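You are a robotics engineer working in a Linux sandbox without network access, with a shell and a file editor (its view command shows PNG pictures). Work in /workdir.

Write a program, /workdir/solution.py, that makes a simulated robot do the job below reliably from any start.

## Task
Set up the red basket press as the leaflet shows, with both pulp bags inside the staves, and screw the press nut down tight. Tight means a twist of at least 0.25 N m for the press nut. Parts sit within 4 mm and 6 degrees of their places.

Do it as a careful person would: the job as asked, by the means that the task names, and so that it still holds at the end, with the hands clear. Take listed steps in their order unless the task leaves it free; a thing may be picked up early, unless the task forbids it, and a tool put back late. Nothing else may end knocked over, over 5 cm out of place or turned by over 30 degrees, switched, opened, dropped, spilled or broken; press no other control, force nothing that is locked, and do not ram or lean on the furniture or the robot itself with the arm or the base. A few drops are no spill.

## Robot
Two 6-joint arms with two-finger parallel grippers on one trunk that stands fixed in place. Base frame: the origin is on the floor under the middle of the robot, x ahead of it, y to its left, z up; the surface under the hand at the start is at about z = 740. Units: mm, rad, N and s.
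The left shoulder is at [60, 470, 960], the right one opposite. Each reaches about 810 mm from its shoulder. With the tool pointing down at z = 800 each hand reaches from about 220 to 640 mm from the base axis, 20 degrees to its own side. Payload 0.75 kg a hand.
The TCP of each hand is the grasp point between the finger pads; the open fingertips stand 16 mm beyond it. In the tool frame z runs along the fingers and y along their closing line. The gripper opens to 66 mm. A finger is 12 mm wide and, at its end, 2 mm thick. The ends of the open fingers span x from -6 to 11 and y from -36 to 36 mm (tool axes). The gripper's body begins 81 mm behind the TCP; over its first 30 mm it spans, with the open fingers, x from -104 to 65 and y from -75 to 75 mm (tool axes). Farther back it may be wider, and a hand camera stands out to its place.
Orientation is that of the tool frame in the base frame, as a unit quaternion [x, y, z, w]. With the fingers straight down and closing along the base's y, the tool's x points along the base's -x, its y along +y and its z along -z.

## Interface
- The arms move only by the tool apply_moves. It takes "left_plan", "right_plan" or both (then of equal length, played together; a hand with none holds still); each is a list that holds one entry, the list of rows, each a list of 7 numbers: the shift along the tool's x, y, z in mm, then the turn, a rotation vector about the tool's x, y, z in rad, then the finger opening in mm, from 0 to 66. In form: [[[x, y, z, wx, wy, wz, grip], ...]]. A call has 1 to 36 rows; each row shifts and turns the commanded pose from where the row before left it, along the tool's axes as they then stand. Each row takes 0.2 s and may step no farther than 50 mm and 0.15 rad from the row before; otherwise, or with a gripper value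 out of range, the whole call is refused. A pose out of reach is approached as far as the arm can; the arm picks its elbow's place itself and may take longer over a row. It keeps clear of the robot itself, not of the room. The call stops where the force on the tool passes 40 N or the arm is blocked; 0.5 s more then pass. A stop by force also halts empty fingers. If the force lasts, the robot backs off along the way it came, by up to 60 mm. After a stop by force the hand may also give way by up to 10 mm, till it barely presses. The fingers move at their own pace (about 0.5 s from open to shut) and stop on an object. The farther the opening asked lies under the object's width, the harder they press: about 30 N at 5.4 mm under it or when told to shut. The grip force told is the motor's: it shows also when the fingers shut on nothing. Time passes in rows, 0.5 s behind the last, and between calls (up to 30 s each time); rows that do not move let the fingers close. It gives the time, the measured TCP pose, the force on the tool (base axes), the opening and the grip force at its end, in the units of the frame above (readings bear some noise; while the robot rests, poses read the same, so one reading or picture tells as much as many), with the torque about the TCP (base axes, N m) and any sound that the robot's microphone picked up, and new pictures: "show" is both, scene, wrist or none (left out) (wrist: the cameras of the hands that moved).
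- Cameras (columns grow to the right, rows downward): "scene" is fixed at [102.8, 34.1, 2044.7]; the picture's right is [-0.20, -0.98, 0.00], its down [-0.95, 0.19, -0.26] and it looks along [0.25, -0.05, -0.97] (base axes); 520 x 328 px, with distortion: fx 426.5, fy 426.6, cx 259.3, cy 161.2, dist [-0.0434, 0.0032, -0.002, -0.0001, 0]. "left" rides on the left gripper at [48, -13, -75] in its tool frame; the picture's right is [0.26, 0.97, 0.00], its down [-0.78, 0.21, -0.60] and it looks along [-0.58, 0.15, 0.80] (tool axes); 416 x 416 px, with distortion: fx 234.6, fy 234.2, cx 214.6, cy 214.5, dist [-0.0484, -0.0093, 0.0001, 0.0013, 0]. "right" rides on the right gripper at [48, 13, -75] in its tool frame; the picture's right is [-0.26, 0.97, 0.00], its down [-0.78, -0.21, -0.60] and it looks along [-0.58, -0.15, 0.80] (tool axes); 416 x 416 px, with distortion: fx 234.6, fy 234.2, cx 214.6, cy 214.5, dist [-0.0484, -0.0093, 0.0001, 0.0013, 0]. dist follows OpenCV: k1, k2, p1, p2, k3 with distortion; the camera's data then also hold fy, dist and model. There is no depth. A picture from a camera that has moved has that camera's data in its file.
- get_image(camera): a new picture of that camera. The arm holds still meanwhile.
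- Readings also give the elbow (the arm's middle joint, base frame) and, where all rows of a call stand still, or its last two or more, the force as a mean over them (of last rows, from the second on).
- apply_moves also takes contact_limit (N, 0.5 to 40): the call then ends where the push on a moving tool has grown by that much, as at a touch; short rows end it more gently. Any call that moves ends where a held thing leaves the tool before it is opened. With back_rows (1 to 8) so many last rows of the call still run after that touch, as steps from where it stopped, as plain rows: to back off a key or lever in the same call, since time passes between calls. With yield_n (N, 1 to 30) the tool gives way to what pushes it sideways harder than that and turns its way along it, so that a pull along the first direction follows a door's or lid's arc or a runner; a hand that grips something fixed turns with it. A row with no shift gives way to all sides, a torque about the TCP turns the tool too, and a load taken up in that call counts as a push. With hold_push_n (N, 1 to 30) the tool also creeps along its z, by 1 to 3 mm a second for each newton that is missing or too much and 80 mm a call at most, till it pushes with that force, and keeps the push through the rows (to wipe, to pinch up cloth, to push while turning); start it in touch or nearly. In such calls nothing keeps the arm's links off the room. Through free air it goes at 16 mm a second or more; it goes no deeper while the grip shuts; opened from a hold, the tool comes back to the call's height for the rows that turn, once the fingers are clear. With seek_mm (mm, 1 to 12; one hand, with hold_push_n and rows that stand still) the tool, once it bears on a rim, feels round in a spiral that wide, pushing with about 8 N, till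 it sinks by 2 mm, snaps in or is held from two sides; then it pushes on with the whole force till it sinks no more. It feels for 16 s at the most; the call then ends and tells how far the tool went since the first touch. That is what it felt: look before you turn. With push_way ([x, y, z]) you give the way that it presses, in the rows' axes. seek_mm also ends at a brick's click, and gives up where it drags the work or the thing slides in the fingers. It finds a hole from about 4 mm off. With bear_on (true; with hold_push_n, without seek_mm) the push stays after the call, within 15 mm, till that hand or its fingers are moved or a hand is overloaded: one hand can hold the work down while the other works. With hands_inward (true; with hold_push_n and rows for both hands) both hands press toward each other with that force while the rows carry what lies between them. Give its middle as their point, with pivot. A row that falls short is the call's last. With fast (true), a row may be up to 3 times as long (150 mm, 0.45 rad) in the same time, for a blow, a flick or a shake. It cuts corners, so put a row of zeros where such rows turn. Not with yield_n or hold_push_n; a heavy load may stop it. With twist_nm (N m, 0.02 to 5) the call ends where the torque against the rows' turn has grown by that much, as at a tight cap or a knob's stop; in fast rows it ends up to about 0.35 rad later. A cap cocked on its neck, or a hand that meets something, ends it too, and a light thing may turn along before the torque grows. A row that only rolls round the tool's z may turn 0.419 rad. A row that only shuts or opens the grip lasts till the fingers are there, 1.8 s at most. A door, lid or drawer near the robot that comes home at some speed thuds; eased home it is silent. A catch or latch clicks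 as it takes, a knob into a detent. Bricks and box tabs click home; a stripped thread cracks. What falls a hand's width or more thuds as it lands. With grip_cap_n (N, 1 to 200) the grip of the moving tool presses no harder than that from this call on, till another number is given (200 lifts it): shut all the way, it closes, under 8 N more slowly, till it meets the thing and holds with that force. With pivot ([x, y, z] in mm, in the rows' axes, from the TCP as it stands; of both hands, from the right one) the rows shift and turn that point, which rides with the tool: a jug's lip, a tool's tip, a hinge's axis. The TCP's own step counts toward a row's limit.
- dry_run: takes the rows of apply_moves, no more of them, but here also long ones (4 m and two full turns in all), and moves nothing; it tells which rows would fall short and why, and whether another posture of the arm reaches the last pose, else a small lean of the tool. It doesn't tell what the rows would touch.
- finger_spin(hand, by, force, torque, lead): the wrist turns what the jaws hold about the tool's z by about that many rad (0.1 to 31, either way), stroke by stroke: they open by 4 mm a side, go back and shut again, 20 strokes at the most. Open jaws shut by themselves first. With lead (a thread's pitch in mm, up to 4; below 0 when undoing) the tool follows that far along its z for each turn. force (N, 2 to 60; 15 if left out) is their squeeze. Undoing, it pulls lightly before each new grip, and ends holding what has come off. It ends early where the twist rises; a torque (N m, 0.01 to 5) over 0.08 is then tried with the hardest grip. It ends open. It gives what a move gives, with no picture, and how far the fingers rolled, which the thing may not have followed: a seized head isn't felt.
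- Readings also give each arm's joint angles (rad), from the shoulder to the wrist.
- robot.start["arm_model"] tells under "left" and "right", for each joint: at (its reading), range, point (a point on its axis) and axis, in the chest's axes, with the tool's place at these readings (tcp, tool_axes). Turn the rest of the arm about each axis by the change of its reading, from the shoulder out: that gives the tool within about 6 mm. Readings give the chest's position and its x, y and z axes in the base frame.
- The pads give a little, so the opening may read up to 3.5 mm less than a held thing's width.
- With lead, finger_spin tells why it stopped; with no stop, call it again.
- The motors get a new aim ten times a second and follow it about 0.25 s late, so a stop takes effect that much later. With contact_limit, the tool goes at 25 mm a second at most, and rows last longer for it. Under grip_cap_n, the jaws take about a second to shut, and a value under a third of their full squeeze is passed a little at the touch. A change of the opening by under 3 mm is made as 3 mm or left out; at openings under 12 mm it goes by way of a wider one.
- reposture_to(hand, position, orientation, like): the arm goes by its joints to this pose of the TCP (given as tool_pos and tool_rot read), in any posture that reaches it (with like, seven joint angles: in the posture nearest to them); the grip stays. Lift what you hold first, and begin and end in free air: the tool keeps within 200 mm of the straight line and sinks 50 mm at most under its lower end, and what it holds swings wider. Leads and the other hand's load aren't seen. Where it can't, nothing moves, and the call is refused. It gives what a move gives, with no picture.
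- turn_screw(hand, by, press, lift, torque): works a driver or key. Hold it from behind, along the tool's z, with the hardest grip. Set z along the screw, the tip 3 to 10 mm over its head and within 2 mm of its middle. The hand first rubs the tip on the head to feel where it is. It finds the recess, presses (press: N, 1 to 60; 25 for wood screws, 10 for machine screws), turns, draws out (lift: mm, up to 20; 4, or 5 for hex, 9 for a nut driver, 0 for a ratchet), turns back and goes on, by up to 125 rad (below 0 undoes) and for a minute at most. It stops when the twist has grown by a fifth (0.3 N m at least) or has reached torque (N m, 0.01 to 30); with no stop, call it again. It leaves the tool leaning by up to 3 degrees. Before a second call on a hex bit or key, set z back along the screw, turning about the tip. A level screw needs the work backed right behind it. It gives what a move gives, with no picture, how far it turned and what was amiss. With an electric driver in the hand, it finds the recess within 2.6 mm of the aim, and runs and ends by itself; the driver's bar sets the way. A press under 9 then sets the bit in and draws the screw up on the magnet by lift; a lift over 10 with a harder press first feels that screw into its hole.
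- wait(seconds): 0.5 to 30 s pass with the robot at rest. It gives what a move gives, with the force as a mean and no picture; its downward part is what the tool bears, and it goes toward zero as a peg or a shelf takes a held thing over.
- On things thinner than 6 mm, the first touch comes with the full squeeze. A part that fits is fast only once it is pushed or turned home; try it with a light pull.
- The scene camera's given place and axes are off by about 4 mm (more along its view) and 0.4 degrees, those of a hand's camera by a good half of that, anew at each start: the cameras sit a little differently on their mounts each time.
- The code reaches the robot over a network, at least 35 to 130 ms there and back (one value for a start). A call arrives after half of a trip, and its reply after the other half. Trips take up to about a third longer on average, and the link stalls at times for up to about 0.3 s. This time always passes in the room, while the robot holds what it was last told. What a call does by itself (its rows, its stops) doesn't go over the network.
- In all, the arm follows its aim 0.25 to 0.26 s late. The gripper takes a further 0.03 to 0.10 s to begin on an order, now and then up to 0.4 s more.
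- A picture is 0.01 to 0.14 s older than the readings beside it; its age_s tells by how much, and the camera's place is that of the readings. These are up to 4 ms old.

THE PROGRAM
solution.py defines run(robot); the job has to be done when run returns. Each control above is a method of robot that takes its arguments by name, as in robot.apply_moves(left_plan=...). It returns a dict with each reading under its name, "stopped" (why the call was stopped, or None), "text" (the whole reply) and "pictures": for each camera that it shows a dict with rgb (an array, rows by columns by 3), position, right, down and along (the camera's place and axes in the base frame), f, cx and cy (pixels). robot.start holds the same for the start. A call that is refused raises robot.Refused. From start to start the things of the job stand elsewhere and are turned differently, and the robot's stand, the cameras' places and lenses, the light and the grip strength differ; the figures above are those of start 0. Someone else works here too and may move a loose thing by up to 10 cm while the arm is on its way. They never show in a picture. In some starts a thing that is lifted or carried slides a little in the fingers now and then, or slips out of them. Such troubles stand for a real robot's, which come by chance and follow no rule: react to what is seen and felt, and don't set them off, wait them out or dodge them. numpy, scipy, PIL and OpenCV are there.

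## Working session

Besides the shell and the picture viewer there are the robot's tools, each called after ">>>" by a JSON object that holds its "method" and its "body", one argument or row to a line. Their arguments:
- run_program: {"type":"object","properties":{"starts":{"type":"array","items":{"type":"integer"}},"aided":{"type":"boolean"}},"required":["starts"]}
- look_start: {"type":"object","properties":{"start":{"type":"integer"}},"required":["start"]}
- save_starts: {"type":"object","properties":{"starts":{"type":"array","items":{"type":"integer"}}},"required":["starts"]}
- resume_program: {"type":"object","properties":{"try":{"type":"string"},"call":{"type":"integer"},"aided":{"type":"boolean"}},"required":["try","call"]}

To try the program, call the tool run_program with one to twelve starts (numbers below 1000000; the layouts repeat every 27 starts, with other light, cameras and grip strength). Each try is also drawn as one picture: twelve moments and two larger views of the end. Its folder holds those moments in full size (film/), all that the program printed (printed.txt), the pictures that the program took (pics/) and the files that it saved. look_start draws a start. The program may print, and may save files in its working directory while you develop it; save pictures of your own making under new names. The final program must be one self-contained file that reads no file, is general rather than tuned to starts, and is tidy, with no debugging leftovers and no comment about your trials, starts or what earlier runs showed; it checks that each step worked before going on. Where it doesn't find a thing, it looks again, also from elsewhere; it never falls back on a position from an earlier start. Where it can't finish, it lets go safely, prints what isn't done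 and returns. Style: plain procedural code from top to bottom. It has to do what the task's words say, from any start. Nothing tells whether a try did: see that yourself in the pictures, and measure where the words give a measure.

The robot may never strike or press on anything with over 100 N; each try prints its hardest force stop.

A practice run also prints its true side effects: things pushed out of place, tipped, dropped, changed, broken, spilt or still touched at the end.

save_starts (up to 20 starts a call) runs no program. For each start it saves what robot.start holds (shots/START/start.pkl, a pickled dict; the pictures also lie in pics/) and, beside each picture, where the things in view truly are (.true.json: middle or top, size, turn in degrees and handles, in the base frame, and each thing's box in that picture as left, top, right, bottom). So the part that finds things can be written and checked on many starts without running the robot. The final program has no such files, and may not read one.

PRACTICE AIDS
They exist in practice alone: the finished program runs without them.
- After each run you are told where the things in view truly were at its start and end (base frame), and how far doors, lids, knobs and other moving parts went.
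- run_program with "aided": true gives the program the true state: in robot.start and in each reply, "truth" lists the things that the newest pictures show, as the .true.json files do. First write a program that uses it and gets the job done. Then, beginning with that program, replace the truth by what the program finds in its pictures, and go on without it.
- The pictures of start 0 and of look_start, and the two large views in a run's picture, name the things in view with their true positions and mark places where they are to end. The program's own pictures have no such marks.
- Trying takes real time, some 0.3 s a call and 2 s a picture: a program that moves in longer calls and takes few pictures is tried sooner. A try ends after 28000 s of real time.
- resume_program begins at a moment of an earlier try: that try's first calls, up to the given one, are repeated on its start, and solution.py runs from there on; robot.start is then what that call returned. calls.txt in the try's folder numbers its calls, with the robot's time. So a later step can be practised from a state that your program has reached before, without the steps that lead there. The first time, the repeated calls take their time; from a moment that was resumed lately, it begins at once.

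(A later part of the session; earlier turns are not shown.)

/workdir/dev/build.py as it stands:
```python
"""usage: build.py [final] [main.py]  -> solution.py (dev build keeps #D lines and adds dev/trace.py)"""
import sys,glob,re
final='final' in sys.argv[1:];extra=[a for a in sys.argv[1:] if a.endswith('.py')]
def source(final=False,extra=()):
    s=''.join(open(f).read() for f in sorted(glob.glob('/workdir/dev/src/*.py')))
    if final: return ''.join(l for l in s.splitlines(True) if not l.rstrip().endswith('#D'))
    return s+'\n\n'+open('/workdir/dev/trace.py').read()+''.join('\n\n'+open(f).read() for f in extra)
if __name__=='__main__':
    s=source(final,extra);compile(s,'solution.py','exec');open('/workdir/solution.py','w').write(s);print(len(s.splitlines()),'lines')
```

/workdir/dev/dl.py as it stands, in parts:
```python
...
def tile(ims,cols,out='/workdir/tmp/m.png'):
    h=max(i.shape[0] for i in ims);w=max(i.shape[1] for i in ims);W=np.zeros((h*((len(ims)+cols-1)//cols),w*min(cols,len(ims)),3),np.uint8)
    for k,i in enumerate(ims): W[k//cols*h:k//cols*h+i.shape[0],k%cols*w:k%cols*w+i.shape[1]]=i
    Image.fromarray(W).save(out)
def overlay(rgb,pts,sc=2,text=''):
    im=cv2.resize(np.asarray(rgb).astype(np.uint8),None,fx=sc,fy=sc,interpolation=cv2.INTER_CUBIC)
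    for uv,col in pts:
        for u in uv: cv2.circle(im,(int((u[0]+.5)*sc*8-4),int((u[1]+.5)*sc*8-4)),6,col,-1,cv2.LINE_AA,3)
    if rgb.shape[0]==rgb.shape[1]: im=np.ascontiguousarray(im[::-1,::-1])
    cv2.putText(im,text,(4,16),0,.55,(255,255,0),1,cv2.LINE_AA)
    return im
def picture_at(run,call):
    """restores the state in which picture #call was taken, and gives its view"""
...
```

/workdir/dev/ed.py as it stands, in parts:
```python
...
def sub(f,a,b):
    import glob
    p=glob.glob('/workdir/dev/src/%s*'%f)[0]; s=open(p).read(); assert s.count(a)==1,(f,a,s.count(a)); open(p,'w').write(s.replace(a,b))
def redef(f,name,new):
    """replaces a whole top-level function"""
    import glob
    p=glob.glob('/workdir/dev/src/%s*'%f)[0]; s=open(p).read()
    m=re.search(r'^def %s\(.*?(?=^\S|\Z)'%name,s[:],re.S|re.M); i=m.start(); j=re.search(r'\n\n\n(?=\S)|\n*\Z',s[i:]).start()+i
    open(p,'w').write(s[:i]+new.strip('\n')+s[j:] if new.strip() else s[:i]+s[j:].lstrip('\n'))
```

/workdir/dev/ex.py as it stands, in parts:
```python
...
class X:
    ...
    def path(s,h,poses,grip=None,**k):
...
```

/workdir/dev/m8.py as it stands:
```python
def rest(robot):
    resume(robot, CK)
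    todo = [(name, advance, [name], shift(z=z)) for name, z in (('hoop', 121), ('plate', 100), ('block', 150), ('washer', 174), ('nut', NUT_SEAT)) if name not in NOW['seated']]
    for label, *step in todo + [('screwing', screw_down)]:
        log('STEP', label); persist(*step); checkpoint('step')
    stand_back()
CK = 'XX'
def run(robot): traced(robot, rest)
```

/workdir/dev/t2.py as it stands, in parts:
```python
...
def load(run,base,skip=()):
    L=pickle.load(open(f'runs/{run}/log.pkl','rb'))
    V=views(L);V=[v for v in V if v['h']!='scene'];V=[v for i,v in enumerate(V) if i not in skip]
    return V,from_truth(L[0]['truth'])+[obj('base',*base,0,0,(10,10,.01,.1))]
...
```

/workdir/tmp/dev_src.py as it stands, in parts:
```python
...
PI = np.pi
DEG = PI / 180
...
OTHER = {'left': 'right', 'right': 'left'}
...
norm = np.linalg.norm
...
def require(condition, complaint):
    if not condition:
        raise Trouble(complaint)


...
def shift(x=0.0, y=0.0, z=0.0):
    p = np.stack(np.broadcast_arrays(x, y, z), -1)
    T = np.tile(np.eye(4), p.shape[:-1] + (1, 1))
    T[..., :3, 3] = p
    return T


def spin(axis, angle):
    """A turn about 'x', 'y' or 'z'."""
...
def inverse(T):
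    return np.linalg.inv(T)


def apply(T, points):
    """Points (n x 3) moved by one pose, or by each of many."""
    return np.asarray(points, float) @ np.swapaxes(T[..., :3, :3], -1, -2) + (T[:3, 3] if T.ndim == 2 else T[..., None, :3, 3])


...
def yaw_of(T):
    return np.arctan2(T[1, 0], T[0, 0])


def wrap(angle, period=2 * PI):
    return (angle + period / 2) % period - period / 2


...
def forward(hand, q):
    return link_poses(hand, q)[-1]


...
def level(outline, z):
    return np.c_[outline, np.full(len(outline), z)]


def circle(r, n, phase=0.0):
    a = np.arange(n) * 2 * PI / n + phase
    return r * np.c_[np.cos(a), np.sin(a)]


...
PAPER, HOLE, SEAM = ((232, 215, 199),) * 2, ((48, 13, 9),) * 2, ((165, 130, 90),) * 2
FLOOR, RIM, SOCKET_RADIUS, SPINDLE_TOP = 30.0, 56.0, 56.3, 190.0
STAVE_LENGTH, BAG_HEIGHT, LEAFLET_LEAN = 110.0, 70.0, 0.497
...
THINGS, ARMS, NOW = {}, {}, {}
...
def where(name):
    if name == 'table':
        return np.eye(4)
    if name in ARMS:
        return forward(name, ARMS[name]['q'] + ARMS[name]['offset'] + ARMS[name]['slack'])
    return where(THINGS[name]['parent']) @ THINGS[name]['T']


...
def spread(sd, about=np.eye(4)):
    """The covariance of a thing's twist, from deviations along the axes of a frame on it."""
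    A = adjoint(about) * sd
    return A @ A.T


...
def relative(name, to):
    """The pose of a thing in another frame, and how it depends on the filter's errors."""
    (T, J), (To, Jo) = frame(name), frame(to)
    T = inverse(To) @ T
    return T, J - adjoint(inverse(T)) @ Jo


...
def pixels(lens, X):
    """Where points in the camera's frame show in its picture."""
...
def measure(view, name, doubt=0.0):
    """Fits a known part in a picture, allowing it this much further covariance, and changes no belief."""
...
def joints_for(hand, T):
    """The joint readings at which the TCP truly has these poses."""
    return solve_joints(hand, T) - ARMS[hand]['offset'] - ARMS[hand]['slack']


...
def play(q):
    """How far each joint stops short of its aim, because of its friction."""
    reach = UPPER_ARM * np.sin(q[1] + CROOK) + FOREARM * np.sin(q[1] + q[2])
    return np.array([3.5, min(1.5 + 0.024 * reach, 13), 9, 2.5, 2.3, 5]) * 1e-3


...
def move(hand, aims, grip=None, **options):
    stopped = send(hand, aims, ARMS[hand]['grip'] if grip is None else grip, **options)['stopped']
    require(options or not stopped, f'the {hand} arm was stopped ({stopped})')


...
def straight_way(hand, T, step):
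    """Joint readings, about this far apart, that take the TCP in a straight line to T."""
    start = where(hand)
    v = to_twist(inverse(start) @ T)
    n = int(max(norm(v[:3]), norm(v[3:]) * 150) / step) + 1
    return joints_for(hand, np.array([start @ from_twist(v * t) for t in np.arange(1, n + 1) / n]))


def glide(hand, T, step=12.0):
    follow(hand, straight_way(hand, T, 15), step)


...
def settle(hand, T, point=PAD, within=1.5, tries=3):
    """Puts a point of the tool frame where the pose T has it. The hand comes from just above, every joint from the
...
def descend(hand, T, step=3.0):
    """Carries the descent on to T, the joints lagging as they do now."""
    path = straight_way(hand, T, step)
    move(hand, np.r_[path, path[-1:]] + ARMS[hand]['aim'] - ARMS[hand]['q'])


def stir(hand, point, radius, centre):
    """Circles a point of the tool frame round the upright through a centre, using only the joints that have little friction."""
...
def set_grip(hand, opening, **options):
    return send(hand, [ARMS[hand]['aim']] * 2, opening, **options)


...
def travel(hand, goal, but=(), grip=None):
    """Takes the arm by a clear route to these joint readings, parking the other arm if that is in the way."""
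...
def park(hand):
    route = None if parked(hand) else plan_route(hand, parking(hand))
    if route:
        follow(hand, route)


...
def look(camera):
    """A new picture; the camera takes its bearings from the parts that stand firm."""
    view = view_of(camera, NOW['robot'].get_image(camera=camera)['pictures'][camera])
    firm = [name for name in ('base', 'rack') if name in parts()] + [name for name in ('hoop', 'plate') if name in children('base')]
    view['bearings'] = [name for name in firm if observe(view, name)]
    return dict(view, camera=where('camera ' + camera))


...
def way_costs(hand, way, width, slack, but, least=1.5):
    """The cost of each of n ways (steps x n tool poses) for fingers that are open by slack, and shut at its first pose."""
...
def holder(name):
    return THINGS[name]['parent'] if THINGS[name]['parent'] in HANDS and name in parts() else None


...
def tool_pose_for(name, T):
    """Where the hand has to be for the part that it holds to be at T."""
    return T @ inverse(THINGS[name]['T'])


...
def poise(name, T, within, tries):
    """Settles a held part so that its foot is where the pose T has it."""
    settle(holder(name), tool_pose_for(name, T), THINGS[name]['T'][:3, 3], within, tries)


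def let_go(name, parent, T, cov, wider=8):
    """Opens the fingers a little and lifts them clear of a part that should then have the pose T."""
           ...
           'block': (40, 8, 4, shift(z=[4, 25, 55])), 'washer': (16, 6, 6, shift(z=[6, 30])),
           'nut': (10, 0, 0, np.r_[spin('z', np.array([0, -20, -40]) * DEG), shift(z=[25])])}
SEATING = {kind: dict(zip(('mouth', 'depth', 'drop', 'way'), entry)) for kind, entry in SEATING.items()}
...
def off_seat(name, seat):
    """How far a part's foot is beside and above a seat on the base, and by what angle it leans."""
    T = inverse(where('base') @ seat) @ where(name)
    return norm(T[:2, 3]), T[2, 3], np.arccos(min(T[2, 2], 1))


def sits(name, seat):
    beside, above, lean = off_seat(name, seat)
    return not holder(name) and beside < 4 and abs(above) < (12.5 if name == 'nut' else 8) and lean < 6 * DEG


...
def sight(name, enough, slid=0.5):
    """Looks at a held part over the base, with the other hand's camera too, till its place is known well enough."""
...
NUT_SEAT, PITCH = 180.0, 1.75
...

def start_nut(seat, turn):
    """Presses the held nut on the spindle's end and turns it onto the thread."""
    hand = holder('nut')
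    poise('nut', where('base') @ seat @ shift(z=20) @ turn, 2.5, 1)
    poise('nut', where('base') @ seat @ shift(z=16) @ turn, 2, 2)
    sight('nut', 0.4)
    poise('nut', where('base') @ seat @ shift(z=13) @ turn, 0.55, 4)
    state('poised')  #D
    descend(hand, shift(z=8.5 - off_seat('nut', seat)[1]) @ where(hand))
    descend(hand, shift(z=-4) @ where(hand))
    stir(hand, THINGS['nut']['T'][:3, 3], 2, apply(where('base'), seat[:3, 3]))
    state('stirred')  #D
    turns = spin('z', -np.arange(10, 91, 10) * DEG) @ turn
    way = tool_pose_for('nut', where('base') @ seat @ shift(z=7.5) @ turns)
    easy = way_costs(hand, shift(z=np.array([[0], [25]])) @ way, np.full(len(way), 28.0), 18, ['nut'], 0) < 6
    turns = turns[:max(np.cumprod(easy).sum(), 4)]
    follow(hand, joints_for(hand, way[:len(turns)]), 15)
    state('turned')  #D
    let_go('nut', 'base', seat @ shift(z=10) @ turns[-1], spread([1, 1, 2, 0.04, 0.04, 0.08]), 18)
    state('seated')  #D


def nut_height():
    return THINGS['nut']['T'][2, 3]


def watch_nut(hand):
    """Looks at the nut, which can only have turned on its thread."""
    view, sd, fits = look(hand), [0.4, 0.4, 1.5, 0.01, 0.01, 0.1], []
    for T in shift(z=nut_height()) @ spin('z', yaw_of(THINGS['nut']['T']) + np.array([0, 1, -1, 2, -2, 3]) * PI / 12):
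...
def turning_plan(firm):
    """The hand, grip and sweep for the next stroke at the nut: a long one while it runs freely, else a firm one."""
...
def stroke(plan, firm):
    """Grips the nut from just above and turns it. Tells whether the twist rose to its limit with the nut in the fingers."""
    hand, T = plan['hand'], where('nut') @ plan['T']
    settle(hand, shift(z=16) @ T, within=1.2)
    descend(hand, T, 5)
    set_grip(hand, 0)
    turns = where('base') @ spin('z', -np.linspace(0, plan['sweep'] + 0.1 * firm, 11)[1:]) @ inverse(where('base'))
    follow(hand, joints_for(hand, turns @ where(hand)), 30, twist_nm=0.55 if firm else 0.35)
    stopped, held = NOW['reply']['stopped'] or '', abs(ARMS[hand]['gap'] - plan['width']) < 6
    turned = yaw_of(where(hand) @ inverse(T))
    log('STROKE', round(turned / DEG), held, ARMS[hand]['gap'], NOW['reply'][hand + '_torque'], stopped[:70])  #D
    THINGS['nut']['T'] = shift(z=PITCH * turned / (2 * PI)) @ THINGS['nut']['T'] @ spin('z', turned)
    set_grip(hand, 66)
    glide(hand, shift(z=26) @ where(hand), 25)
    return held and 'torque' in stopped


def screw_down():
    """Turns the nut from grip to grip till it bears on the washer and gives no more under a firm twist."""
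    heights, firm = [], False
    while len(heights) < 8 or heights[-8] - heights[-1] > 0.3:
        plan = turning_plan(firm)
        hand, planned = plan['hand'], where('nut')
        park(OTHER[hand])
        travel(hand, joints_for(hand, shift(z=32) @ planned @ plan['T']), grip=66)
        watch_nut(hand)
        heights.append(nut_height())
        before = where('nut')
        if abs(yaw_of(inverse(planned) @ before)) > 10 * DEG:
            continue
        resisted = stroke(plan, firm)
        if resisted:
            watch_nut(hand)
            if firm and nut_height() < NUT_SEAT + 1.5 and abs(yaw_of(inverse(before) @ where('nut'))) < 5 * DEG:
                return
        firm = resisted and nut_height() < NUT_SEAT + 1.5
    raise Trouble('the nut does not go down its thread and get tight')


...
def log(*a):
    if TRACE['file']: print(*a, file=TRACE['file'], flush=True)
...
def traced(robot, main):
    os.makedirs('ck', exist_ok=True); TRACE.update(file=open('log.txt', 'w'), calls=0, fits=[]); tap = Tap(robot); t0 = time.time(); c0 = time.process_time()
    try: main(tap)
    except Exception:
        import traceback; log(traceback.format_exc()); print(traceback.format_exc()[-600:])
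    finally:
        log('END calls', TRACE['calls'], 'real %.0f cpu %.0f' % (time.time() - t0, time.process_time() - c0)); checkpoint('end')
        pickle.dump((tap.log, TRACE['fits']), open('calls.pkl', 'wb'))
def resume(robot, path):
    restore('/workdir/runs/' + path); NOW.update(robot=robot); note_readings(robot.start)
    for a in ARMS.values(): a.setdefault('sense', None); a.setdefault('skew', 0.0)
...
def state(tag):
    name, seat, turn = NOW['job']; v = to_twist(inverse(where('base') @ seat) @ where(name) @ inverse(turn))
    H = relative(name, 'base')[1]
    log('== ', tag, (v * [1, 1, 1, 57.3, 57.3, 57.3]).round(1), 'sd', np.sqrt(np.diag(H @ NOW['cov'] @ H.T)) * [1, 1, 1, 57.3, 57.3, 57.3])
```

```bash
cd /workdir; for s in 9 22 1; do grep -B9 -A3 -m1 "== *turned" runs/041_start$s/log.txt | grep -E "move#|==" | sed 's/  */ /g; s/\[ /[/g; s/ \]/]/g; s/sd.*//' | cut -c1-120; grep -B30 -m1 "== *turned" runs/041_start$s/log.txt | grep "travel right" | tail -1; echo; done
```

```text
 move#536 right 7 lag [-2.5 -6.2 20.9 8.8 -13.2 -13.9] at [472. -6.2 962.9] F [-2.1 -2.9 6.4] gap 27.4 
== poised [0.5 -0.1 14.2 0.1 -0.1 0.] 
 move#537 right 3 lag [-2.4 2.8 20.8 9.5 -13.2 -13.1] at [472.2 -6.3 962.7] F [-3.2 -5.8 8.7] gap 27.4 
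 move#538 right 3 lag [-2.1 6.6 26.3 9.1 -19.7 -15.6] at [472.2 -6.3 962.6] F [-5.4 -7.6 10.7] gap 27.4 
 move#539 right 14 lag [0.1 12.9 12.5 1.8 -2.9 -3.9] at [472. -6.5 962.6] F [-4.6 -5.3 5.6] gap 27.4 
== stirred [0.7 0. 14. 1.1 -0.8 0.3] 
 move#540 right 26 lag [-1.5 3.3 24.8 8.4 -21.6 7.8] at [470.3 -3. 961.8] F [-7.9 -10.7 5.5] gap 27.4 
== turned [0.2 0.8 13.2 0. -0.6 -60.3] 
 move#541 right 2 lag [3.3 -3. -9. -8.5 9.1 -2.8] at [470. -1.2 951.8] F [-3.2 -6.8 -1.4] gap 45.4 
 move#542 right 8 lag [2.1 -9. 7.4 -11.6 -1. -1.7] at [468.3 2.3 981.9] F [-2.2 -3.6 -1.6] gap 45.2 

 move#600 right 7 lag [7.2 -2.6 11.9 3.7 11. -12.7] at [523.8 -54.1 964.] F [0.8 -0.7 0.] gap 27.3 
== poised [0.2 0.4 13.5 0.3 -0.1 -0.1] 
 move#601 right 3 lag [6.7 -2. 20.3 6. 6.2 -15.7] at [524.4 -53.5 962.2] F [-1.8 -3.1 7.] gap 27.3 
 move#602 right 3 lag [8.2 2.3 23.1 4.1 -0.8 -15.2] at [524.2 -54.2 961.4] F [-2.6 -5.6 9.7] gap 27.3 
 move#603 right 14 lag [9.7 4.4 18.1 -2.2 6.8 -3.8] at [524.1 -54.3 961.4] F [-3.5 -4.7 6.] gap 27.3 
== stirred [0.7 0.4 10.9 0.7 -0.3 0.3] 
 move#604 right 26 lag [3.6 0.6 25.2 -4. -24.1 5.] at [524.1 -53.5 961.] F [-13.7 -13.1 5.2] gap 27.3 
== turned [0.9 0.3 10.4 -0.2 0.1 -60.6] 
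 move#605 right 2 lag [3.5 7.9 -11. 10.2 21.8 -7.6] at [527.5 -52.1 959.3] F [-2.9 -3.3 1.6] gap 45.8 
 move#606 right 5 lag [3.6 3.2 -14. 1.3 20. -8.6] at [529. -49.6 984.6] F [-4.3 -5.4 -0.7] gap 45.5 

 move#581 right 7 lag [5.5 19.7 -2.2 3. 2.9 -9.2] at [514.9 -101.2 963.7] F [-0.1 0.3 0.1] gap 27.4 
== poised [0.5 -0.3 12. 0.1 -0.2 0.3] 
 move#582 right 3 lag [5.5 21.8 2.5 1.8 -1.5 -9.1] at [514.9 -100.9 962.8] F [-0.7 -1.2 8.7] gap 27.4 
 move#583 right 3 lag [5.5 28.2 2.7 1.7 -1.5 -8.6] at [514.9 -100.9 962.7] F [-2.4 -3. 10.1] gap 27.4 
 move#584 right 14 lag [5.2 27.5 4.9 3.6 -2.9 -7.7] at [514.6 -101. 962.8] F [-1.6 -1.9 4.4] gap 27.4 
== stirred [0.4 0.1 11.1 0.3 -0.5 0.4] 
 move#585 right 30 lag [67.2 218.4 -369.4 -182.9 370.8 776.1] at [514.8 -101.6 962.8] F [-3.1 -1.8 -1.3] gap 27.4 
== turned [0.3 -0.1 11.1 0.4 -0.3 -27.] 
 move#586 right 2 lag [3.4 11.4 -5.8 0.5 -0.9 -1.6] at [515.2 -102. 962.9] F [-1.8 -1. 1.3] gap 45.2 
 move#587 right 6 lag [3.4 -7.7 -19.5 6.3 1.7 -11.1] at [514. -104. 990.4] F [0.5 -0.2 -1.8] gap 45.2 
```

```bash
cd /workdir; grep -A3 "move#585" runs/041_start1/log.txt | cut -c100-400 | head -3; grep -E "move#585" -B1 runs/041_start1/log.txt | head -1 | cut -c1-400; cat dev/dl.py; grep -c . runs/041_start1/calls.txt
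```

```text
3.1 -1.8 -1.3] gap 27.4  

] gap 45.2  
==  stirred [ 0.4  0.1 11.1  0.3 -0.5  0.4] sd [0.52 0.49 0.52 0.33 0.37 0.33]
import sys,json,glob
sys.path.insert(0,'/workdir/dev')
from build import source
exec(compile(source(),'/workdir/tmp/dev_src.py','exec'));open('/workdir/tmp/dev_src.py','w').write(source())
from PIL import Image
def tile(ims,cols,out='/workdir/tmp/m.png'):
    h=max(i.shape[0] for i in ims);w=max(i.shape[1] for i in ims);W=np.zeros((h*((len(ims)+cols-1)//cols),w*min(cols,len(ims)),3),np.uint8)
    for k,i in enumerate(ims): W[k//cols*h:k//cols*h+i.shape[0],k%cols*w:k%cols*w+i.shape[1]]=i
    Image.fromarray(W).save(out)
def overlay(rgb,pts,sc=2,text=''):
    im=cv2.resize(np.asarray(rgb).astype(np.uint8),None,fx=sc,fy=sc,interpolation=cv2.INTER_CUBIC)
    for uv,col in pts:
        for u in uv: cv2.circle(im,(int((u[0]+.5)*sc*8-4),int((u[1]+.5)*sc*8-4)),6,col,-1,cv2.LINE_AA,3)
    if rgb.shape[0]==rgb.shape[1]: im=np.ascontiguousarray(im[::-1,::-1])
    cv2.putText(im,text,(4,16),0,.55,(255,255,0),1,cv2.LINE_AA)
    return im
def picture_at(run,call):
    """restores the state in which picture #call was taken, and gives its view"""
    d=glob.glob('/workdir/runs/'+run)[0]
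    if d not in LOGS: LOGS[d]=pickle.load(open(d+'/calls.pkl','rb'))
    calls=[c for c,n,k,r in LOGS[d][0] if n=='get_image']
    files=[f for f in sorted(glob.glob(d+'/pics/*.png'),key=lambda f:int(f.split('/')[-1].split('_')[0])) if not f.split('/')[-1].startswith('000_')][-len(calls):]
    (cam,p),=restore(d+'/ck/pic%04d.gz'%call).items()
    p['rgb']=np.array(Image.open(files[calls.index(call)]).convert('RGB'))
    class R:
        def get_image(s,camera): return dict(pictures={cam:p})
    NOW['robot']=R(); return look(cam)
LOGS={}
def show_edges(view,w=150,sc=4,text=''):
    s,found,res,x=TRACE['edges']; uv=s['uv']; m=(uv.min(0)+uv.max(0))/2; off=np.clip(m-w/2,0,np.array(view['size'])-w).astype(int)
    rgb=view['rgb'][off[1]:off[1]+w,off[0]:off[0]+w]; rgb=255*(rgb/max(np.percentile(rgb,99),1)).clip(0,1)**0.8
    return overlay(rgb,[((uv-off)[found>.5],(0,255,0)),((uv-off)[found<=.5],(255,0,255))],sc,text)
1126
```

```bash
cd /workdir; export OMP_NUM_THREADS=1 OPENBLAS_NUM_THREADS=1; python - <<'E'
exec(open('dev/dl.py').read())
log_,fits=pickle.load(open('runs/041_start1/calls.pkl','rb'))
for c,n,k,r in log_:
    if c==585: print(r['stopped'], r['text'][:700])
ims=[]
for call in (609,611,613):
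    v=picture_at('041_start25',call)
    pts=[]
    for z,col in ((190,(0,255,0)),(193,(255,0,255))):
        P=apply(where('base'),level(circle(6,24),z)); pts.append((pixels(v,apply(inverse(v['camera']),P)),col))
    P=apply(where('base'),level(circle(17,40),180)+[1,1,0]); pts.append((pixels(v,apply(inverse(v['camera']),P)),(0,255,255)))
    m=pts[0][0].mean(0); off=(m-45).astype(int)
    ims.append(overlay(v['rgb'][off[1]:off[1]+90,off[0]:off[0]+90],[(p-off,c) for p,c in pts],5))
tile(ims,3)
E
```

```text
None t: 1258.8
left_tool_pos: [410.6, -88.3, 1004.3]
left_tool_rot: [0.141, 0.853, 0.035, 0.501]
left_ft_force: [0.5, -1.2, -0.7]
left_torque: [-0.01, -0.04, -0.02]
left_finger_gap: 31.2
left_grasp_force: 0.1
left_joint angles: [1.253, 0.888, 0.0, 0.681, -1.014, 1.216, 1.122]
left_elbow: [143.9, 213.0, 1103.0]
right_tool_pos: [518.0, -91.6, 967.9]
right_tool_rot: [-0.113, 0.972, 0.051, 0.202]
right_ft_force: [-3.1, -1.8, -1.3]
right_torque: [0.2, -0.02, 0.06]
right_finger_gap: 27.4
right_grasp_force: 20.2
right_joint angles: [0.742, 0.6, 0.0, 1.047, -0.168, 1.108, 0.553]
right_elbow: [220.9, -322.1, 1174.0]
right joints allow a turn about the tool's z of: [2.443, 0.0]
chest position: [0.0, -0.1, 
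```

View /workdir/tmp/m.png

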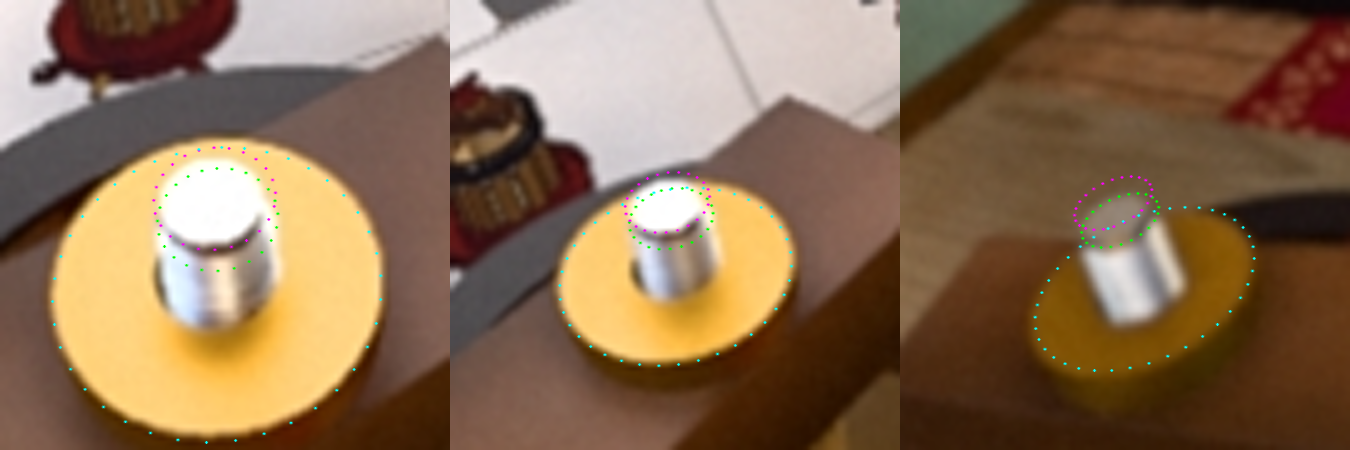

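```bash
cd /workdir; cp -r dev/src tmp/src_041; cat dev/ed.py; python - <<'E'
exec(open('dev/ed.py').read())
redef('5','follow','''def lead(hand, path, step, grip=None, **options):
    """Leads the arm through these joint readings, aiming past each by the play; the last step is eased."""
    arm = ARMS[hand]
    q, arm['sense'] = arm['q'], None
    lag, aims = arm['aim'] - q, []
    for goal in path:
        change = goal - q
        lag = np.where(np.abs(change) > 5e-4, np.sign(change) * play(goal), np.clip(lag, -play(goal), play(goal)) - change)
        poses = forward(hand, np.linspace(q, goal, 6))
        length = sum(max(norm(v[:3]), norm(v[3:]) * 300) for v in map(to_twist, inverse(poses[:-1]) @ poses[1:]))
        aims += list(np.linspace(q, goal, int(length / step) + 2)[1:] + lag)
        q = goal
    if length > 8:
        aims[-1:] = [aims[-1] - change * f * min(1, step / length) for f in (0.5, 0.2, 0)]
    move(hand, aims, grip, **options)


def follow(hand, path, step=36.0, grip=None, **options):
    """Leads the arm through free air, where it comes to rest within the play of its aim."""
    arm = ARMS[hand]
    start, change = arm['q'], np.diff([arm['q'], *path], axis=0)[-1]
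    lead(hand, path, step, grip, **options)
    most = play(path[-1])
    dragged = (step <= 15) & ((arm['q'] - start) * change > 0) & (np.abs(arm['q'] - start) > 2e-3) & (np.abs(change) > 5e-4)
    arm['aim'] = arm['q'] + np.where(dragged, np.sign(change) * most, np.clip(arm['aim'] - arm['q'], -most, most))
''')
redef('8','start_nut','''def start_nut(seat, turn):
    """Feels the held nut onto the spindle's end, turns it onto the thread and tries it with a light pull."""
    hand = holder('nut')
    poise('nut', where('base') @ seat @ shift(z=22) @ turn, 2.5, 1)
    poise('nut', where('base') @ seat @ shift(z=18) @ turn, 2, 2)
    sight('nut', 0.4)
    park(OTHER[hand])
    aim = where('base') @ seat @ shift(*next(NOW['aims'])[:2], 15)
    poise('nut', aim @ turn, 0.55, 4)
    state('poised')  #D
    for push in (off_seat('nut', seat)[1] - 10, 3):
        descend(hand, shift(z=-push) @ where(hand))
        state('pushed')  #D
        stir(hand, THINGS['nut']['T'][:3, 3], 3, aim[:3, 3])
        state('stirred')  #D
    turns = spin('z', -np.arange(10, 91, 10) * DEG) @ turn
    way = tool_pose_for('nut', where('base') @ seat @ shift(z=7.5) @ turns)
    easy = way_costs(hand, shift(z=np.array([[0], [25]])) @ way, np.full(len(way), 28.0), 18, ['nut'], 0) < 6
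    lead(hand, joints_for(hand, way[:max(np.cumprod(easy).sum(), 4)]), 15)
    state('turned')  #D
    turned = THINGS['nut']['T'], where(hand)
    lead(hand, straight_way(hand, shift(z=11) @ where(hand), 4), 4)
    state('pulled')  #D
    require(where(hand)[2, 3] < turned[1][2, 3] + 4.5, 'the nut did not catch the thread')
    move(hand, [joints_for(hand, turned[1])] * 2)
    state('eased')  #D
    let_go('nut', 'base', seat @ shift(z=10) @ spin('z', yaw_of(relative('nut', 'base')[0])), spread([1, 1, 2, 0.04, 0.04, 0.08]), 18)
    state('seated')  #D
''')
sub('8',"    turned = THINGS['nut']['T'], where(hand)\n","    turned = where(hand)\n")
sub('8',"turned[1][2, 3] + 4.5","turned[2, 3] + 4.5")
sub('8',"joints_for(hand, turned[1])","joints_for(hand, turned)")
sub('8','''Tells whether the twist rose to its limit with the nut in the fingers."""''','''Tells whether the twist rose to its limit, and whether the fingers slid off."""''')
sub('8',"""    stopped, held = NOW['reply']['stopped'] or '', abs(ARMS[hand]['gap'] - plan['width']) < 6
""","""    stopped, slid = NOW['reply']['stopped'] or '', ARMS[hand]['gap'] < 22
""")
sub('8',"round(turned / DEG), held, ARMS","round(turned / DEG), slid, ARMS")
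sub('8',"    return held and 'torque' in stopped\n","    return 'torque' in stopped, slid\n")
sub('8',"""        resisted = stroke(plan, firm)
        if resisted:
            watch_nut(hand)
            if firm and nut_height() < NUT_SEAT + 1.5 and abs(yaw_of(inverse(before) @ where('nut'))) < 5 * DEG:
                return
        firm = resisted and nut_height() < NUT_SEAT + 1.5
""","""        resisted, slid = stroke(plan, firm)
        if resisted or slid:
            watch_nut(hand)
        seated = (resisted or slid) and nut_height() < NUT_SEAT + 1.5
        if firm and seated and not slid and abs(wrap(yaw_of(inverse(before) @ where('nut')), PI / 2)) < 5 * DEG:
            return
        firm = seated
""")
sub('8',"'nut': (10, 0, 0,","'nut': (12, 0, 0,")
sub('2',"SOCKET_RADIUS, SPINDLE_TOP = 30.0, 56.0, 56.3, 190.0","SOCKET_RADIUS, SPINDLE_TOP = 30.0, 56.0, 56.3, 191.5")
sub('8',"(12.5 if name == 'nut' else 8)","(11.5 if name == 'nut' else 8)")
E
grep -n "CHECKPOINT" runs/041_start25/log.txt | tail -3; grep -n "CHECKPOINT" runs/041_start1/log.txt | tail -9
sed -i "s#^CK = .*#CK = '041_start25/ck/step0583.gz'#" dev/m8.py; python dev/build.py dev/m8.py
```

```text
import re
def sub(f,a,b):
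    import glob
    p=glob.glob('/workdir/dev/src/%s*'%f)[0]; s=open(p).read(); assert s.count(a)==1,(f,a,s.count(a)); open(p,'w').write(s.replace(a,b))
def redef(f,name,new):
    """replaces a whole top-level function"""
    import glob
    p=glob.glob('/workdir/dev/src/%s*'%f)[0]; s=open(p).read()
    m=re.search(r'^def %s\(.*?(?=^\S|\Z)'%name,s[:],re.S|re.M); i=m.start(); j=re.search(r'\n\n\n(?=\S)|\n*\Z',s[i:]).start()+i
    open(p,'w').write(s[:i]+new.strip('\n')+s[j:] if new.strip() else s[:i]+s[j:].lstrip('\n'))
1470:CHECKPOINT step 583
1563:CHECKPOINT mishap 613
1669:CHECKPOINT end 644
1410:CHECKPOINT step 558
1510:CHECKPOINT step 592
2133:CHECKPOINT mishap 850
2284:CHECKPOINT mishap 897
2443:CHECKPOINT mishap 952
2591:CHECKPOINT mishap 1000
2745:CHECKPOINT mishap 1049
2887:CHECKPOINT mishap 1094
2994:CHECKPOINT end 1126
2066 lines
```

```bash
cd /workdir; python - <<'E'
exec(open('dev/ed.py').read())
sub('8',"(11.5 if name == 'nut' else 8)","(12.5 if name == 'nut' else 8)")
E
python dev/build.py dev/m8.py
```

```text
2066 lines
```

>>> {"method": "resume_program", "body": {
  "try": "runs/041_start25",
  "call": 583
}}

```text
start 25: the program ran to its end; ended at 1891 s after 278 calls; force stops 0; side effects: none; picture: runs/042_start25/film.png
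truly, at the start (base frame, mm): oak stave middle [309.0, 327.0, 803.0], turned -98.0 degrees; oak stave middle [302.0, 278.0, 803.0], turned -98.0 degrees; oak stave middle [295.0, 228.0, 803.0], turned -98.0 degrees; oak stave middle [375.0, 318.0, 803.0], turned -98.0 degrees; oak stave middle [367.0, 269.0, 803.0], turned -98.0 degrees; oak stave middle [360.0, 219.0, 803.0], turned -98.0 degrees; oak stave middle [440.0, 309.0, 803.0], turned -98.0 degrees; oak stave middle [433.0, 259.0, 803.0], turned -98.0 degrees; oak stave middle [426.0, 210.0, 803.0], turned -98.0 degrees; oak stave middle [505.0, 299.0, 803.0], turned -98.0 degrees; oak stave middle [498.0, 250.0, 803.0], turned -98.0 degrees; oak stave middle [491.0, 200.0, 803.0], turned -98.0 degrees; pulp bag middle [590.0, 125.0, 775.0], turned -109.0 degrees; pulp bag middle [325.0, 91.0, 775.0], turned 0.0 degrees; iron hoop middle [519.0, -159.0, 751.0], turned 46.0 degrees; pressing plate middle [338.0, -172.0, 765.0], turned -45.0 degrees
truly, at the end (base frame, mm): oak stave middle [422.0, -28.0, 825.0], turned 120.0 degrees; oak stave middle [519.0, -28.0, 825.0], turned -120.0 degrees; oak stave middle [525.0, 0.0, 825.0], turned -90.0 degrees; oak stave middle [518.0, 28.0, 825.0], turned 120.0 degrees; oak stave middle [498.0, -48.0, 825.0], turned -150.0 degrees; oak stave middle [442.0, -48.0, 825.0], turned 150.0 degrees; oak stave middle [414.0, 0.0, 825.0], turned 90.0 degrees; iron hoop middle [468.0, -2.0, 872.0], turned -2.0 degrees; pressing plate middle [471.0, 1.0, 865.0], turned -115.0 degrees; pressing block middle [470.0, 1.0, 902.0], turned -90.0 degrees; thrust washer middle [469.0, 0.0, 917.0], turned -113.0 degrees; press nut middle [470.0, 0.0, 931.0], turned 7.0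 degrees; pusher block middle [310.0, 625.0, 755.0], turned -90.0 degrees; wing nut middle [395.0, 615.0, 751.0], turned -90.0 degrees; wing nut middle [460.0, 615.0, 751.0], turned -90.0 degrees; washer rest middle [458.0, -357.0, 751.0], turned -111.0 degrees
```

```bash
cd /workdir; grep -E "^(==|NUT|STROKE|TURNING|MISHAP|PLAN|STEP)| shut" runs/042_start25/log.txt | sed 's/  */ /g; s/\[ /[/g; s/ \]/]/g; s/ sd.*//' | cut -c1-130 > tmp/o.txt; head -42 tmp/o.txt; echo ...; tail -12 tmp/o.txt; grep -B1 -E "== *(pulled|eased|turned)" runs/042_start25/log.txt | grep move | sed 's/  */ /g' | cut -c1-130
```

```text
STEP nut
PLAN #583 nut right pick cost 1.4 t30 z22 w27
 shut right nut 27.2 27.86089706308983 [-0.01 0.26 -0.53 0. 0. 0.] 33.0
PLAN #591 nut right held cost 0.0 t32 z22 w27
== sighted [-0. -0.1 18.6 0. 0. -0.1]
== sighted [-1. -0.3 17.1 -0. 0.2 0.1]
== poised [-0.3 -2.3 15.8 0. -0.2 -0.1]
== pushed [0.1 -1.6 12.7 0.3 -0.4 -0.]
== stirred [0.5 -0.5 10.5 0.6 -0.5 0.1]
== pushed [0.5 -0.5 10.4 0.7 -0.6 0.]
== stirred [0.3 -0.7 10.4 0.4 -0.4 -0.1]
== turned [-0.3 0.1 10.5 0. -0.4 -60.4]
== pulled [-0.7 -0.2 10.8 -0.4 -0.4 -60.9]
== eased [-0.1 0.1 10.7 0. -1. -60.6]
== seated [0.6 -0.4 10.2 -0.1 -0.4 -61.3]
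STEP screwing
TURNING right cost 5.3 tilt 40 w 27 sweep 90 [0.71 0.64 1.08 0.61 0.95 -1.09]
NUT [0.61 -0.26 189.72 0.07 -0.02 -46.05]
STROKE -90 False 27.2 [0.14, 0.03, 0.08] 
TURNING right cost 5.2 tilt 40 w 27 sweep 90 [0.7 0.64 1.08 0.62 0.95 -1.1]
NUT [0.54 -0.14 189.32 0.05 0.09 -136.96]
STROKE -90 False 27.2 [0.31, -0.03, 0.09] 
TURNING right cost 5.4 tilt 40 w 27 sweep 90 [0.71 0.64 1.09 0.62 0.94 -1.09]
NUT [0.47 -0.18 188.69 0.01 -0.15 133.07]
STROKE -90 False 27.2 [0.05, 0.08, 0.08] 
TURNING right cost 5.4 tilt 40 w 27 sweep 90 [0.71 0.64 1.1 0.62 0.93 -1.09]
NUT [0.51 -0.22 188.45 0.06 -0.05 41.33]
STROKE -90 False 27.2 [0.15, 0.03, 0.06] 
TURNING right cost 5.8 tilt 35 w 27 sweep 75 [0.73 0.67 1.02 0.49 1. -0.95]
NUT [0.44 -0.22 187.95 0.17 -0.07 -49.04]
STROKE -75 False 27.2 [0.41, 0.01, 0.06] 
TURNING right cost 5.2 tilt 40 w 27 sweep 90 [0.68 0.74 0.91 0.67 1.14 -1.26]
NUT [0.43 -0.13 187.43 -0.06 -0.12 -124.12]
STROKE -90 False 27.2 [0.14, 0.18, 0.05] 
TURNING right cost 5.4 tilt 40 w 27 sweep 90 [0.68 0.75 0.9 0.67 1.15 -1.26]
NUT [0.44 -0.01 186.89 0.08 -0.21 145.97]
STROKE -91 False 27.2 [0.23, 0.14, 0.1] 
TURNING right cost 5.2 tilt 40 w 27 sweep 90 [0.68 0.74 0.92 0.67 1.14 -1.26]
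NUT [0.25 -0.09 186.46 0.08 -0.18 56.15]
STROKE -91 False 27.4 [0.06, 0.24, 0.08] 
TURNING right cost 5.1 tilt 40 w 27 sweep 90 [0.68 0.74 0.92 0.67 1.14 -1.26]
NUT [0.35 -0.11 186.03 0.16 -0.07 -34.25]
...
TURNING right cost 5.6 tilt 35 w 27 sweep 75 [0.73 0.66 1.05 0.49 0.96 -0.95]
NUT [0.44 -0.07 179.69 0.06 -0.11 40.29]
STROKE -27 False 27.2 [0.02, -0.13, -0.35] stopped in row 8 (right hand): the torque grew by the amount asked; th
NUT [0.32 -0.2 179.8 0.13 -0.07 16.11]
TURNING right cost 12.6 tilt 35 w 59 sweep 15 [0.92 0.6 1.21 -0.25 0.72 0.44]
NUT [0.51 -0.3 179.9 0.1 -0.12 16.13]
STROKE -8 False 56.0 [-0.03, 0.07, -0.03] stopped in row 5 (right hand): the torque grew by the amount asked; th
NUT [0.32 -0.45 179.91 0.15 0.07 9.13]
TURNING right cost 12.4 tilt 40 w 59 sweep 15 [0.95 0.58 1.27 -0.46 0.66 0.73]
NUT [0.55 -0.26 179.89 0.17 0.06 9.21]
STROKE -3 False 55.6 [-0.01, 0.12, 0.13] stopped in row 3 (right hand): the torque grew by the amount asked; th
NUT [0.35 -0.33 179.98 0.06 -0.18 6.72]
 move#608 right 26 lag [ -0.3 9. 4.8 7.5 -10. -3.2] at [465.1 -4. 960.7] F [-4.1 -6. 2. ] gap 27.2 
 move#609 right 3 lag [ -1.2 5.1 -28.9 7. 16.4 -23.3] at [464.8 -4.2 960.9] F [-0.2 -3. -7. ] gap 27.2 
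 move#610 right 2 lag [-3.6 -2. 1.3 11.9 -2.5 -7. ] at [465. -4. 960.8] F [2.5 4.1 5.1] gap 27.2 
```

```bash
cd /workdir; grep -n "CHECKPOINT" runs/042_start25/log.txt | tail -3; wc -l runs/042_start25/calls.txt; tail -3 runs/042_start25/calls.txt | cut -c1-100; head -2 runs/042_start25/calls.txt | cut -c1-100
cat > dev/m9.py <<'E'
def rest(robot):
    resume(robot, CK)
    plan = turning_plan(True); hand = plan['hand']
    travel(hand, joints_for(hand, shift(z=32) @ where('nut') @ plan['T']), grip=66)
    watch_nut(hand)
    T = where('nut') @ plan['T']
    settle(hand, shift(z=16) @ T, within=1.2); descend(hand, T, 5)
    log('OPEN', NOW['reply'][hand + '_torque'])
    set_grip(hand, 0)
    T0 = where(hand); lag = ARMS[hand]['aim'] - ARMS[hand]['q']
    for a in list(range(0, 19, 2)) + [12, 6, 2]:
        q = joints_for(hand, where('base') @ spin('z', -a * DEG) @ inverse(where('base')) @ T0)
        move(hand, [q + lag] * 3)
        log('STATIC', a, round(yaw_of(where(hand) @ inverse(T0)) / DEG, 1), ARMS[hand]['gap'], NOW['reply'][hand + '_torque'], NOW['reply'][hand + '_ft_force'])
        if a in (0, 6, 10, 14, 18):
            v = look(hand); f = measure(v, 'nut', spread([0, 0, 0, 0, 0, 0.05])); log('STATIC nut', f and (f['twist'][5] / DEG, f['match']))
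    set_grip(hand, 66); glide(hand, shift(z=26) @ where(hand), 25); watch_nut(hand)
CK = 'XX'
def run(robot): traced(robot, rest)
E
```

```text
88:CHECKPOINT step 613
645:CHECKPOINT step 857
651:CHECKPOINT end 861
861 runs/042_start25/calls.txt
859 1885.0 s apply_moves
860 1886.1 s apply_moves
861 1890.7 s apply_moves
1 2.8 s apply_moves
2 6.6 s apply_moves
```

```bash
cd /workdir; sed -i "s#^CK = .*#CK = '042_start25/ck/step0857.gz'#" dev/m9.py; python dev/build.py dev/m9.py
```

```text
2077 lines
```

>>> {"method": "resume_program", "body": {
  "try": "runs/042_start25",
  "call": 857
}}

```text
start 25: the program ran to its end; ended at 1913 s after 28 calls; force stops 0; side effects: none; picture: runs/043_start25/film.png
truly, at the start (base frame, mm): oak stave middle [309.0, 327.0, 803.0], turned -98.0 degrees; oak stave middle [302.0, 278.0, 803.0], turned -98.0 degrees; oak stave middle [295.0, 228.0, 803.0], turned -98.0 degrees; oak stave middle [375.0, 318.0, 803.0], turned -98.0 degrees; oak stave middle [367.0, 269.0, 803.0], turned -98.0 degrees; oak stave middle [360.0, 219.0, 803.0], turned -98.0 degrees; oak stave middle [440.0, 309.0, 803.0], turned -98.0 degrees; oak stave middle [433.0, 259.0, 803.0], turned -98.0 degrees; oak stave middle [426.0, 210.0, 803.0], turned -98.0 degrees; oak stave middle [505.0, 299.0, 803.0], turned -98.0 degrees; oak stave middle [498.0, 250.0, 803.0], turned -98.0 degrees; oak stave middle [491.0, 200.0, 803.0], turned -98.0 degrees; pulp bag middle [590.0, 125.0, 775.0], turned -109.0 degrees; pulp bag middle [325.0, 91.0, 775.0], turned 0.0 degrees; iron hoop middle [519.0, -159.0, 751.0], turned 46.0 degrees; pressing plate middle [338.0, -172.0, 765.0], turned -45.0 degrees
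truly, at the end (base frame, mm): oak stave middle [470.0, -56.0, 825.0], turned 0.0 degrees; oak stave middle [442.0, 48.0, 825.0], turned 31.0 degrees; oak stave middle [525.0, 0.0, 825.0], turned -90.0 degrees; oak stave middle [498.0, -48.0, 825.0], turned -150.0 degrees; oak stave middle [442.0, -48.0, 825.0], turned 150.0 degrees; oak stave middle [470.0, 56.0, 825.0], turned 180.0 degrees; iron hoop middle [468.0, -2.0, 872.0], turned -2.0 degrees; pressing plate middle [471.0, 1.0, 865.0], turned -115.0 degrees; pressing block middle [470.0, 1.0, 902.0], turned -90.0 degrees; thrust washer middle [469.0, 0.0, 917.0], turned -113.0 degrees; press nut middle [470.0, 0.0, 931.0], turned 2.0 degrees; leaflet middle [750.0, -107.0, 873.0], turned -86.0 degrees; stave holder middle [395.0, 265.0, 755.0], turned -98.0 degrees; pusher block middle [310.0, 625.0, 755.0], turned -90.0 degrees; wing nut middle [395.0, 615.0, 751.0], turned -90.0 degrees; wing nut middle [460.0, 615.0, 751.0], turned -90.0 degrees
```

```bash
cd /workdir; grep -E "^(STATIC|NUT|OPEN|TURNING)|text" runs/043_start25/log.txt | cut -c1-140
```

```text
TURNING right cost 12.4 tilt 40 w 59 sweep 15 [ 0.97  0.59  1.26 -0.5   0.68  0.8 ]
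NUT [  0.33  -0.21 179.77   0.09  -0.13   6.62]
OPEN [-0.06, 0.04, -0.03]
STATIC 0 0.0 55.8 [-0.02, 0.06, 0.0] [-1.6, -2.4, 4.7]
STATIC nut (np.float64(0.2216664566552493), np.float64(0.7721654505284369))
STATIC 2 -0.8 56.0 [0.15, 0.05, 0.79] [0.8, -0.3, 0.4]
STATIC 4 -2.5 56.2 [0.11, -0.16, 0.78] [1.6, -1.8, 0.6]
STATIC 6 -4.2 56.8 [0.08, 0.0, 0.97] [0.1, -1.8, 2.0]
STATIC nut (np.float64(-0.8975958704831359), np.float64(0.7705751892449278))
STATIC 8 -6.0 56.8 [0.09, 0.05, 0.99] [2.3, -0.8, 0.3]
STATIC 10 -7.9 56.8 [-0.07, -0.07, 1.12] [2.1, -1.1, 0.7]
STATIC nut (np.float64(-3.4063283105673037), np.float64(0.7686897923742328))
STATIC 12 -9.6 57.2 [-0.3, -0.06, 1.03] [1.7, 0.0, 0.6]
STATIC 14 -11.9 57.4 [-0.08, 0.03, 1.16] [3.3, 0.6, -0.7]
STATIC nut (np.float64(-4.5229314069974915), np.float64(0.7391358293622968))
STATIC 16 -14.0 56.8 [-0.35, -0.11, 0.62] [3.9, 2.7, 0.2]
STATIC 18 -16.0 57.0 [-0.06, -0.01, 1.06] [2.2, -0.3, 0.8]
STATIC nut (np.float64(-4.903203671305783), np.float64(0.7368824964281101))
STATIC 12 -12.5 56.2 [-0.2, 0.01, -0.29] [3.6, 4.3, 6.3]
STATIC 6 -6.3 54.2 [-0.03, 0.0, -0.27] [10.3, 11.2, 2.1]
STATIC nut (np.float64(-4.171209041663479), np.float64(0.7550709136653778))
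STATIC 2 -2.0 52.8 [-0.14, -0.09, -0.16] [10.9, 11.3, 0.8]
NUT [  0.21  -0.26 179.89   0.01  -0.1    1.79]
```

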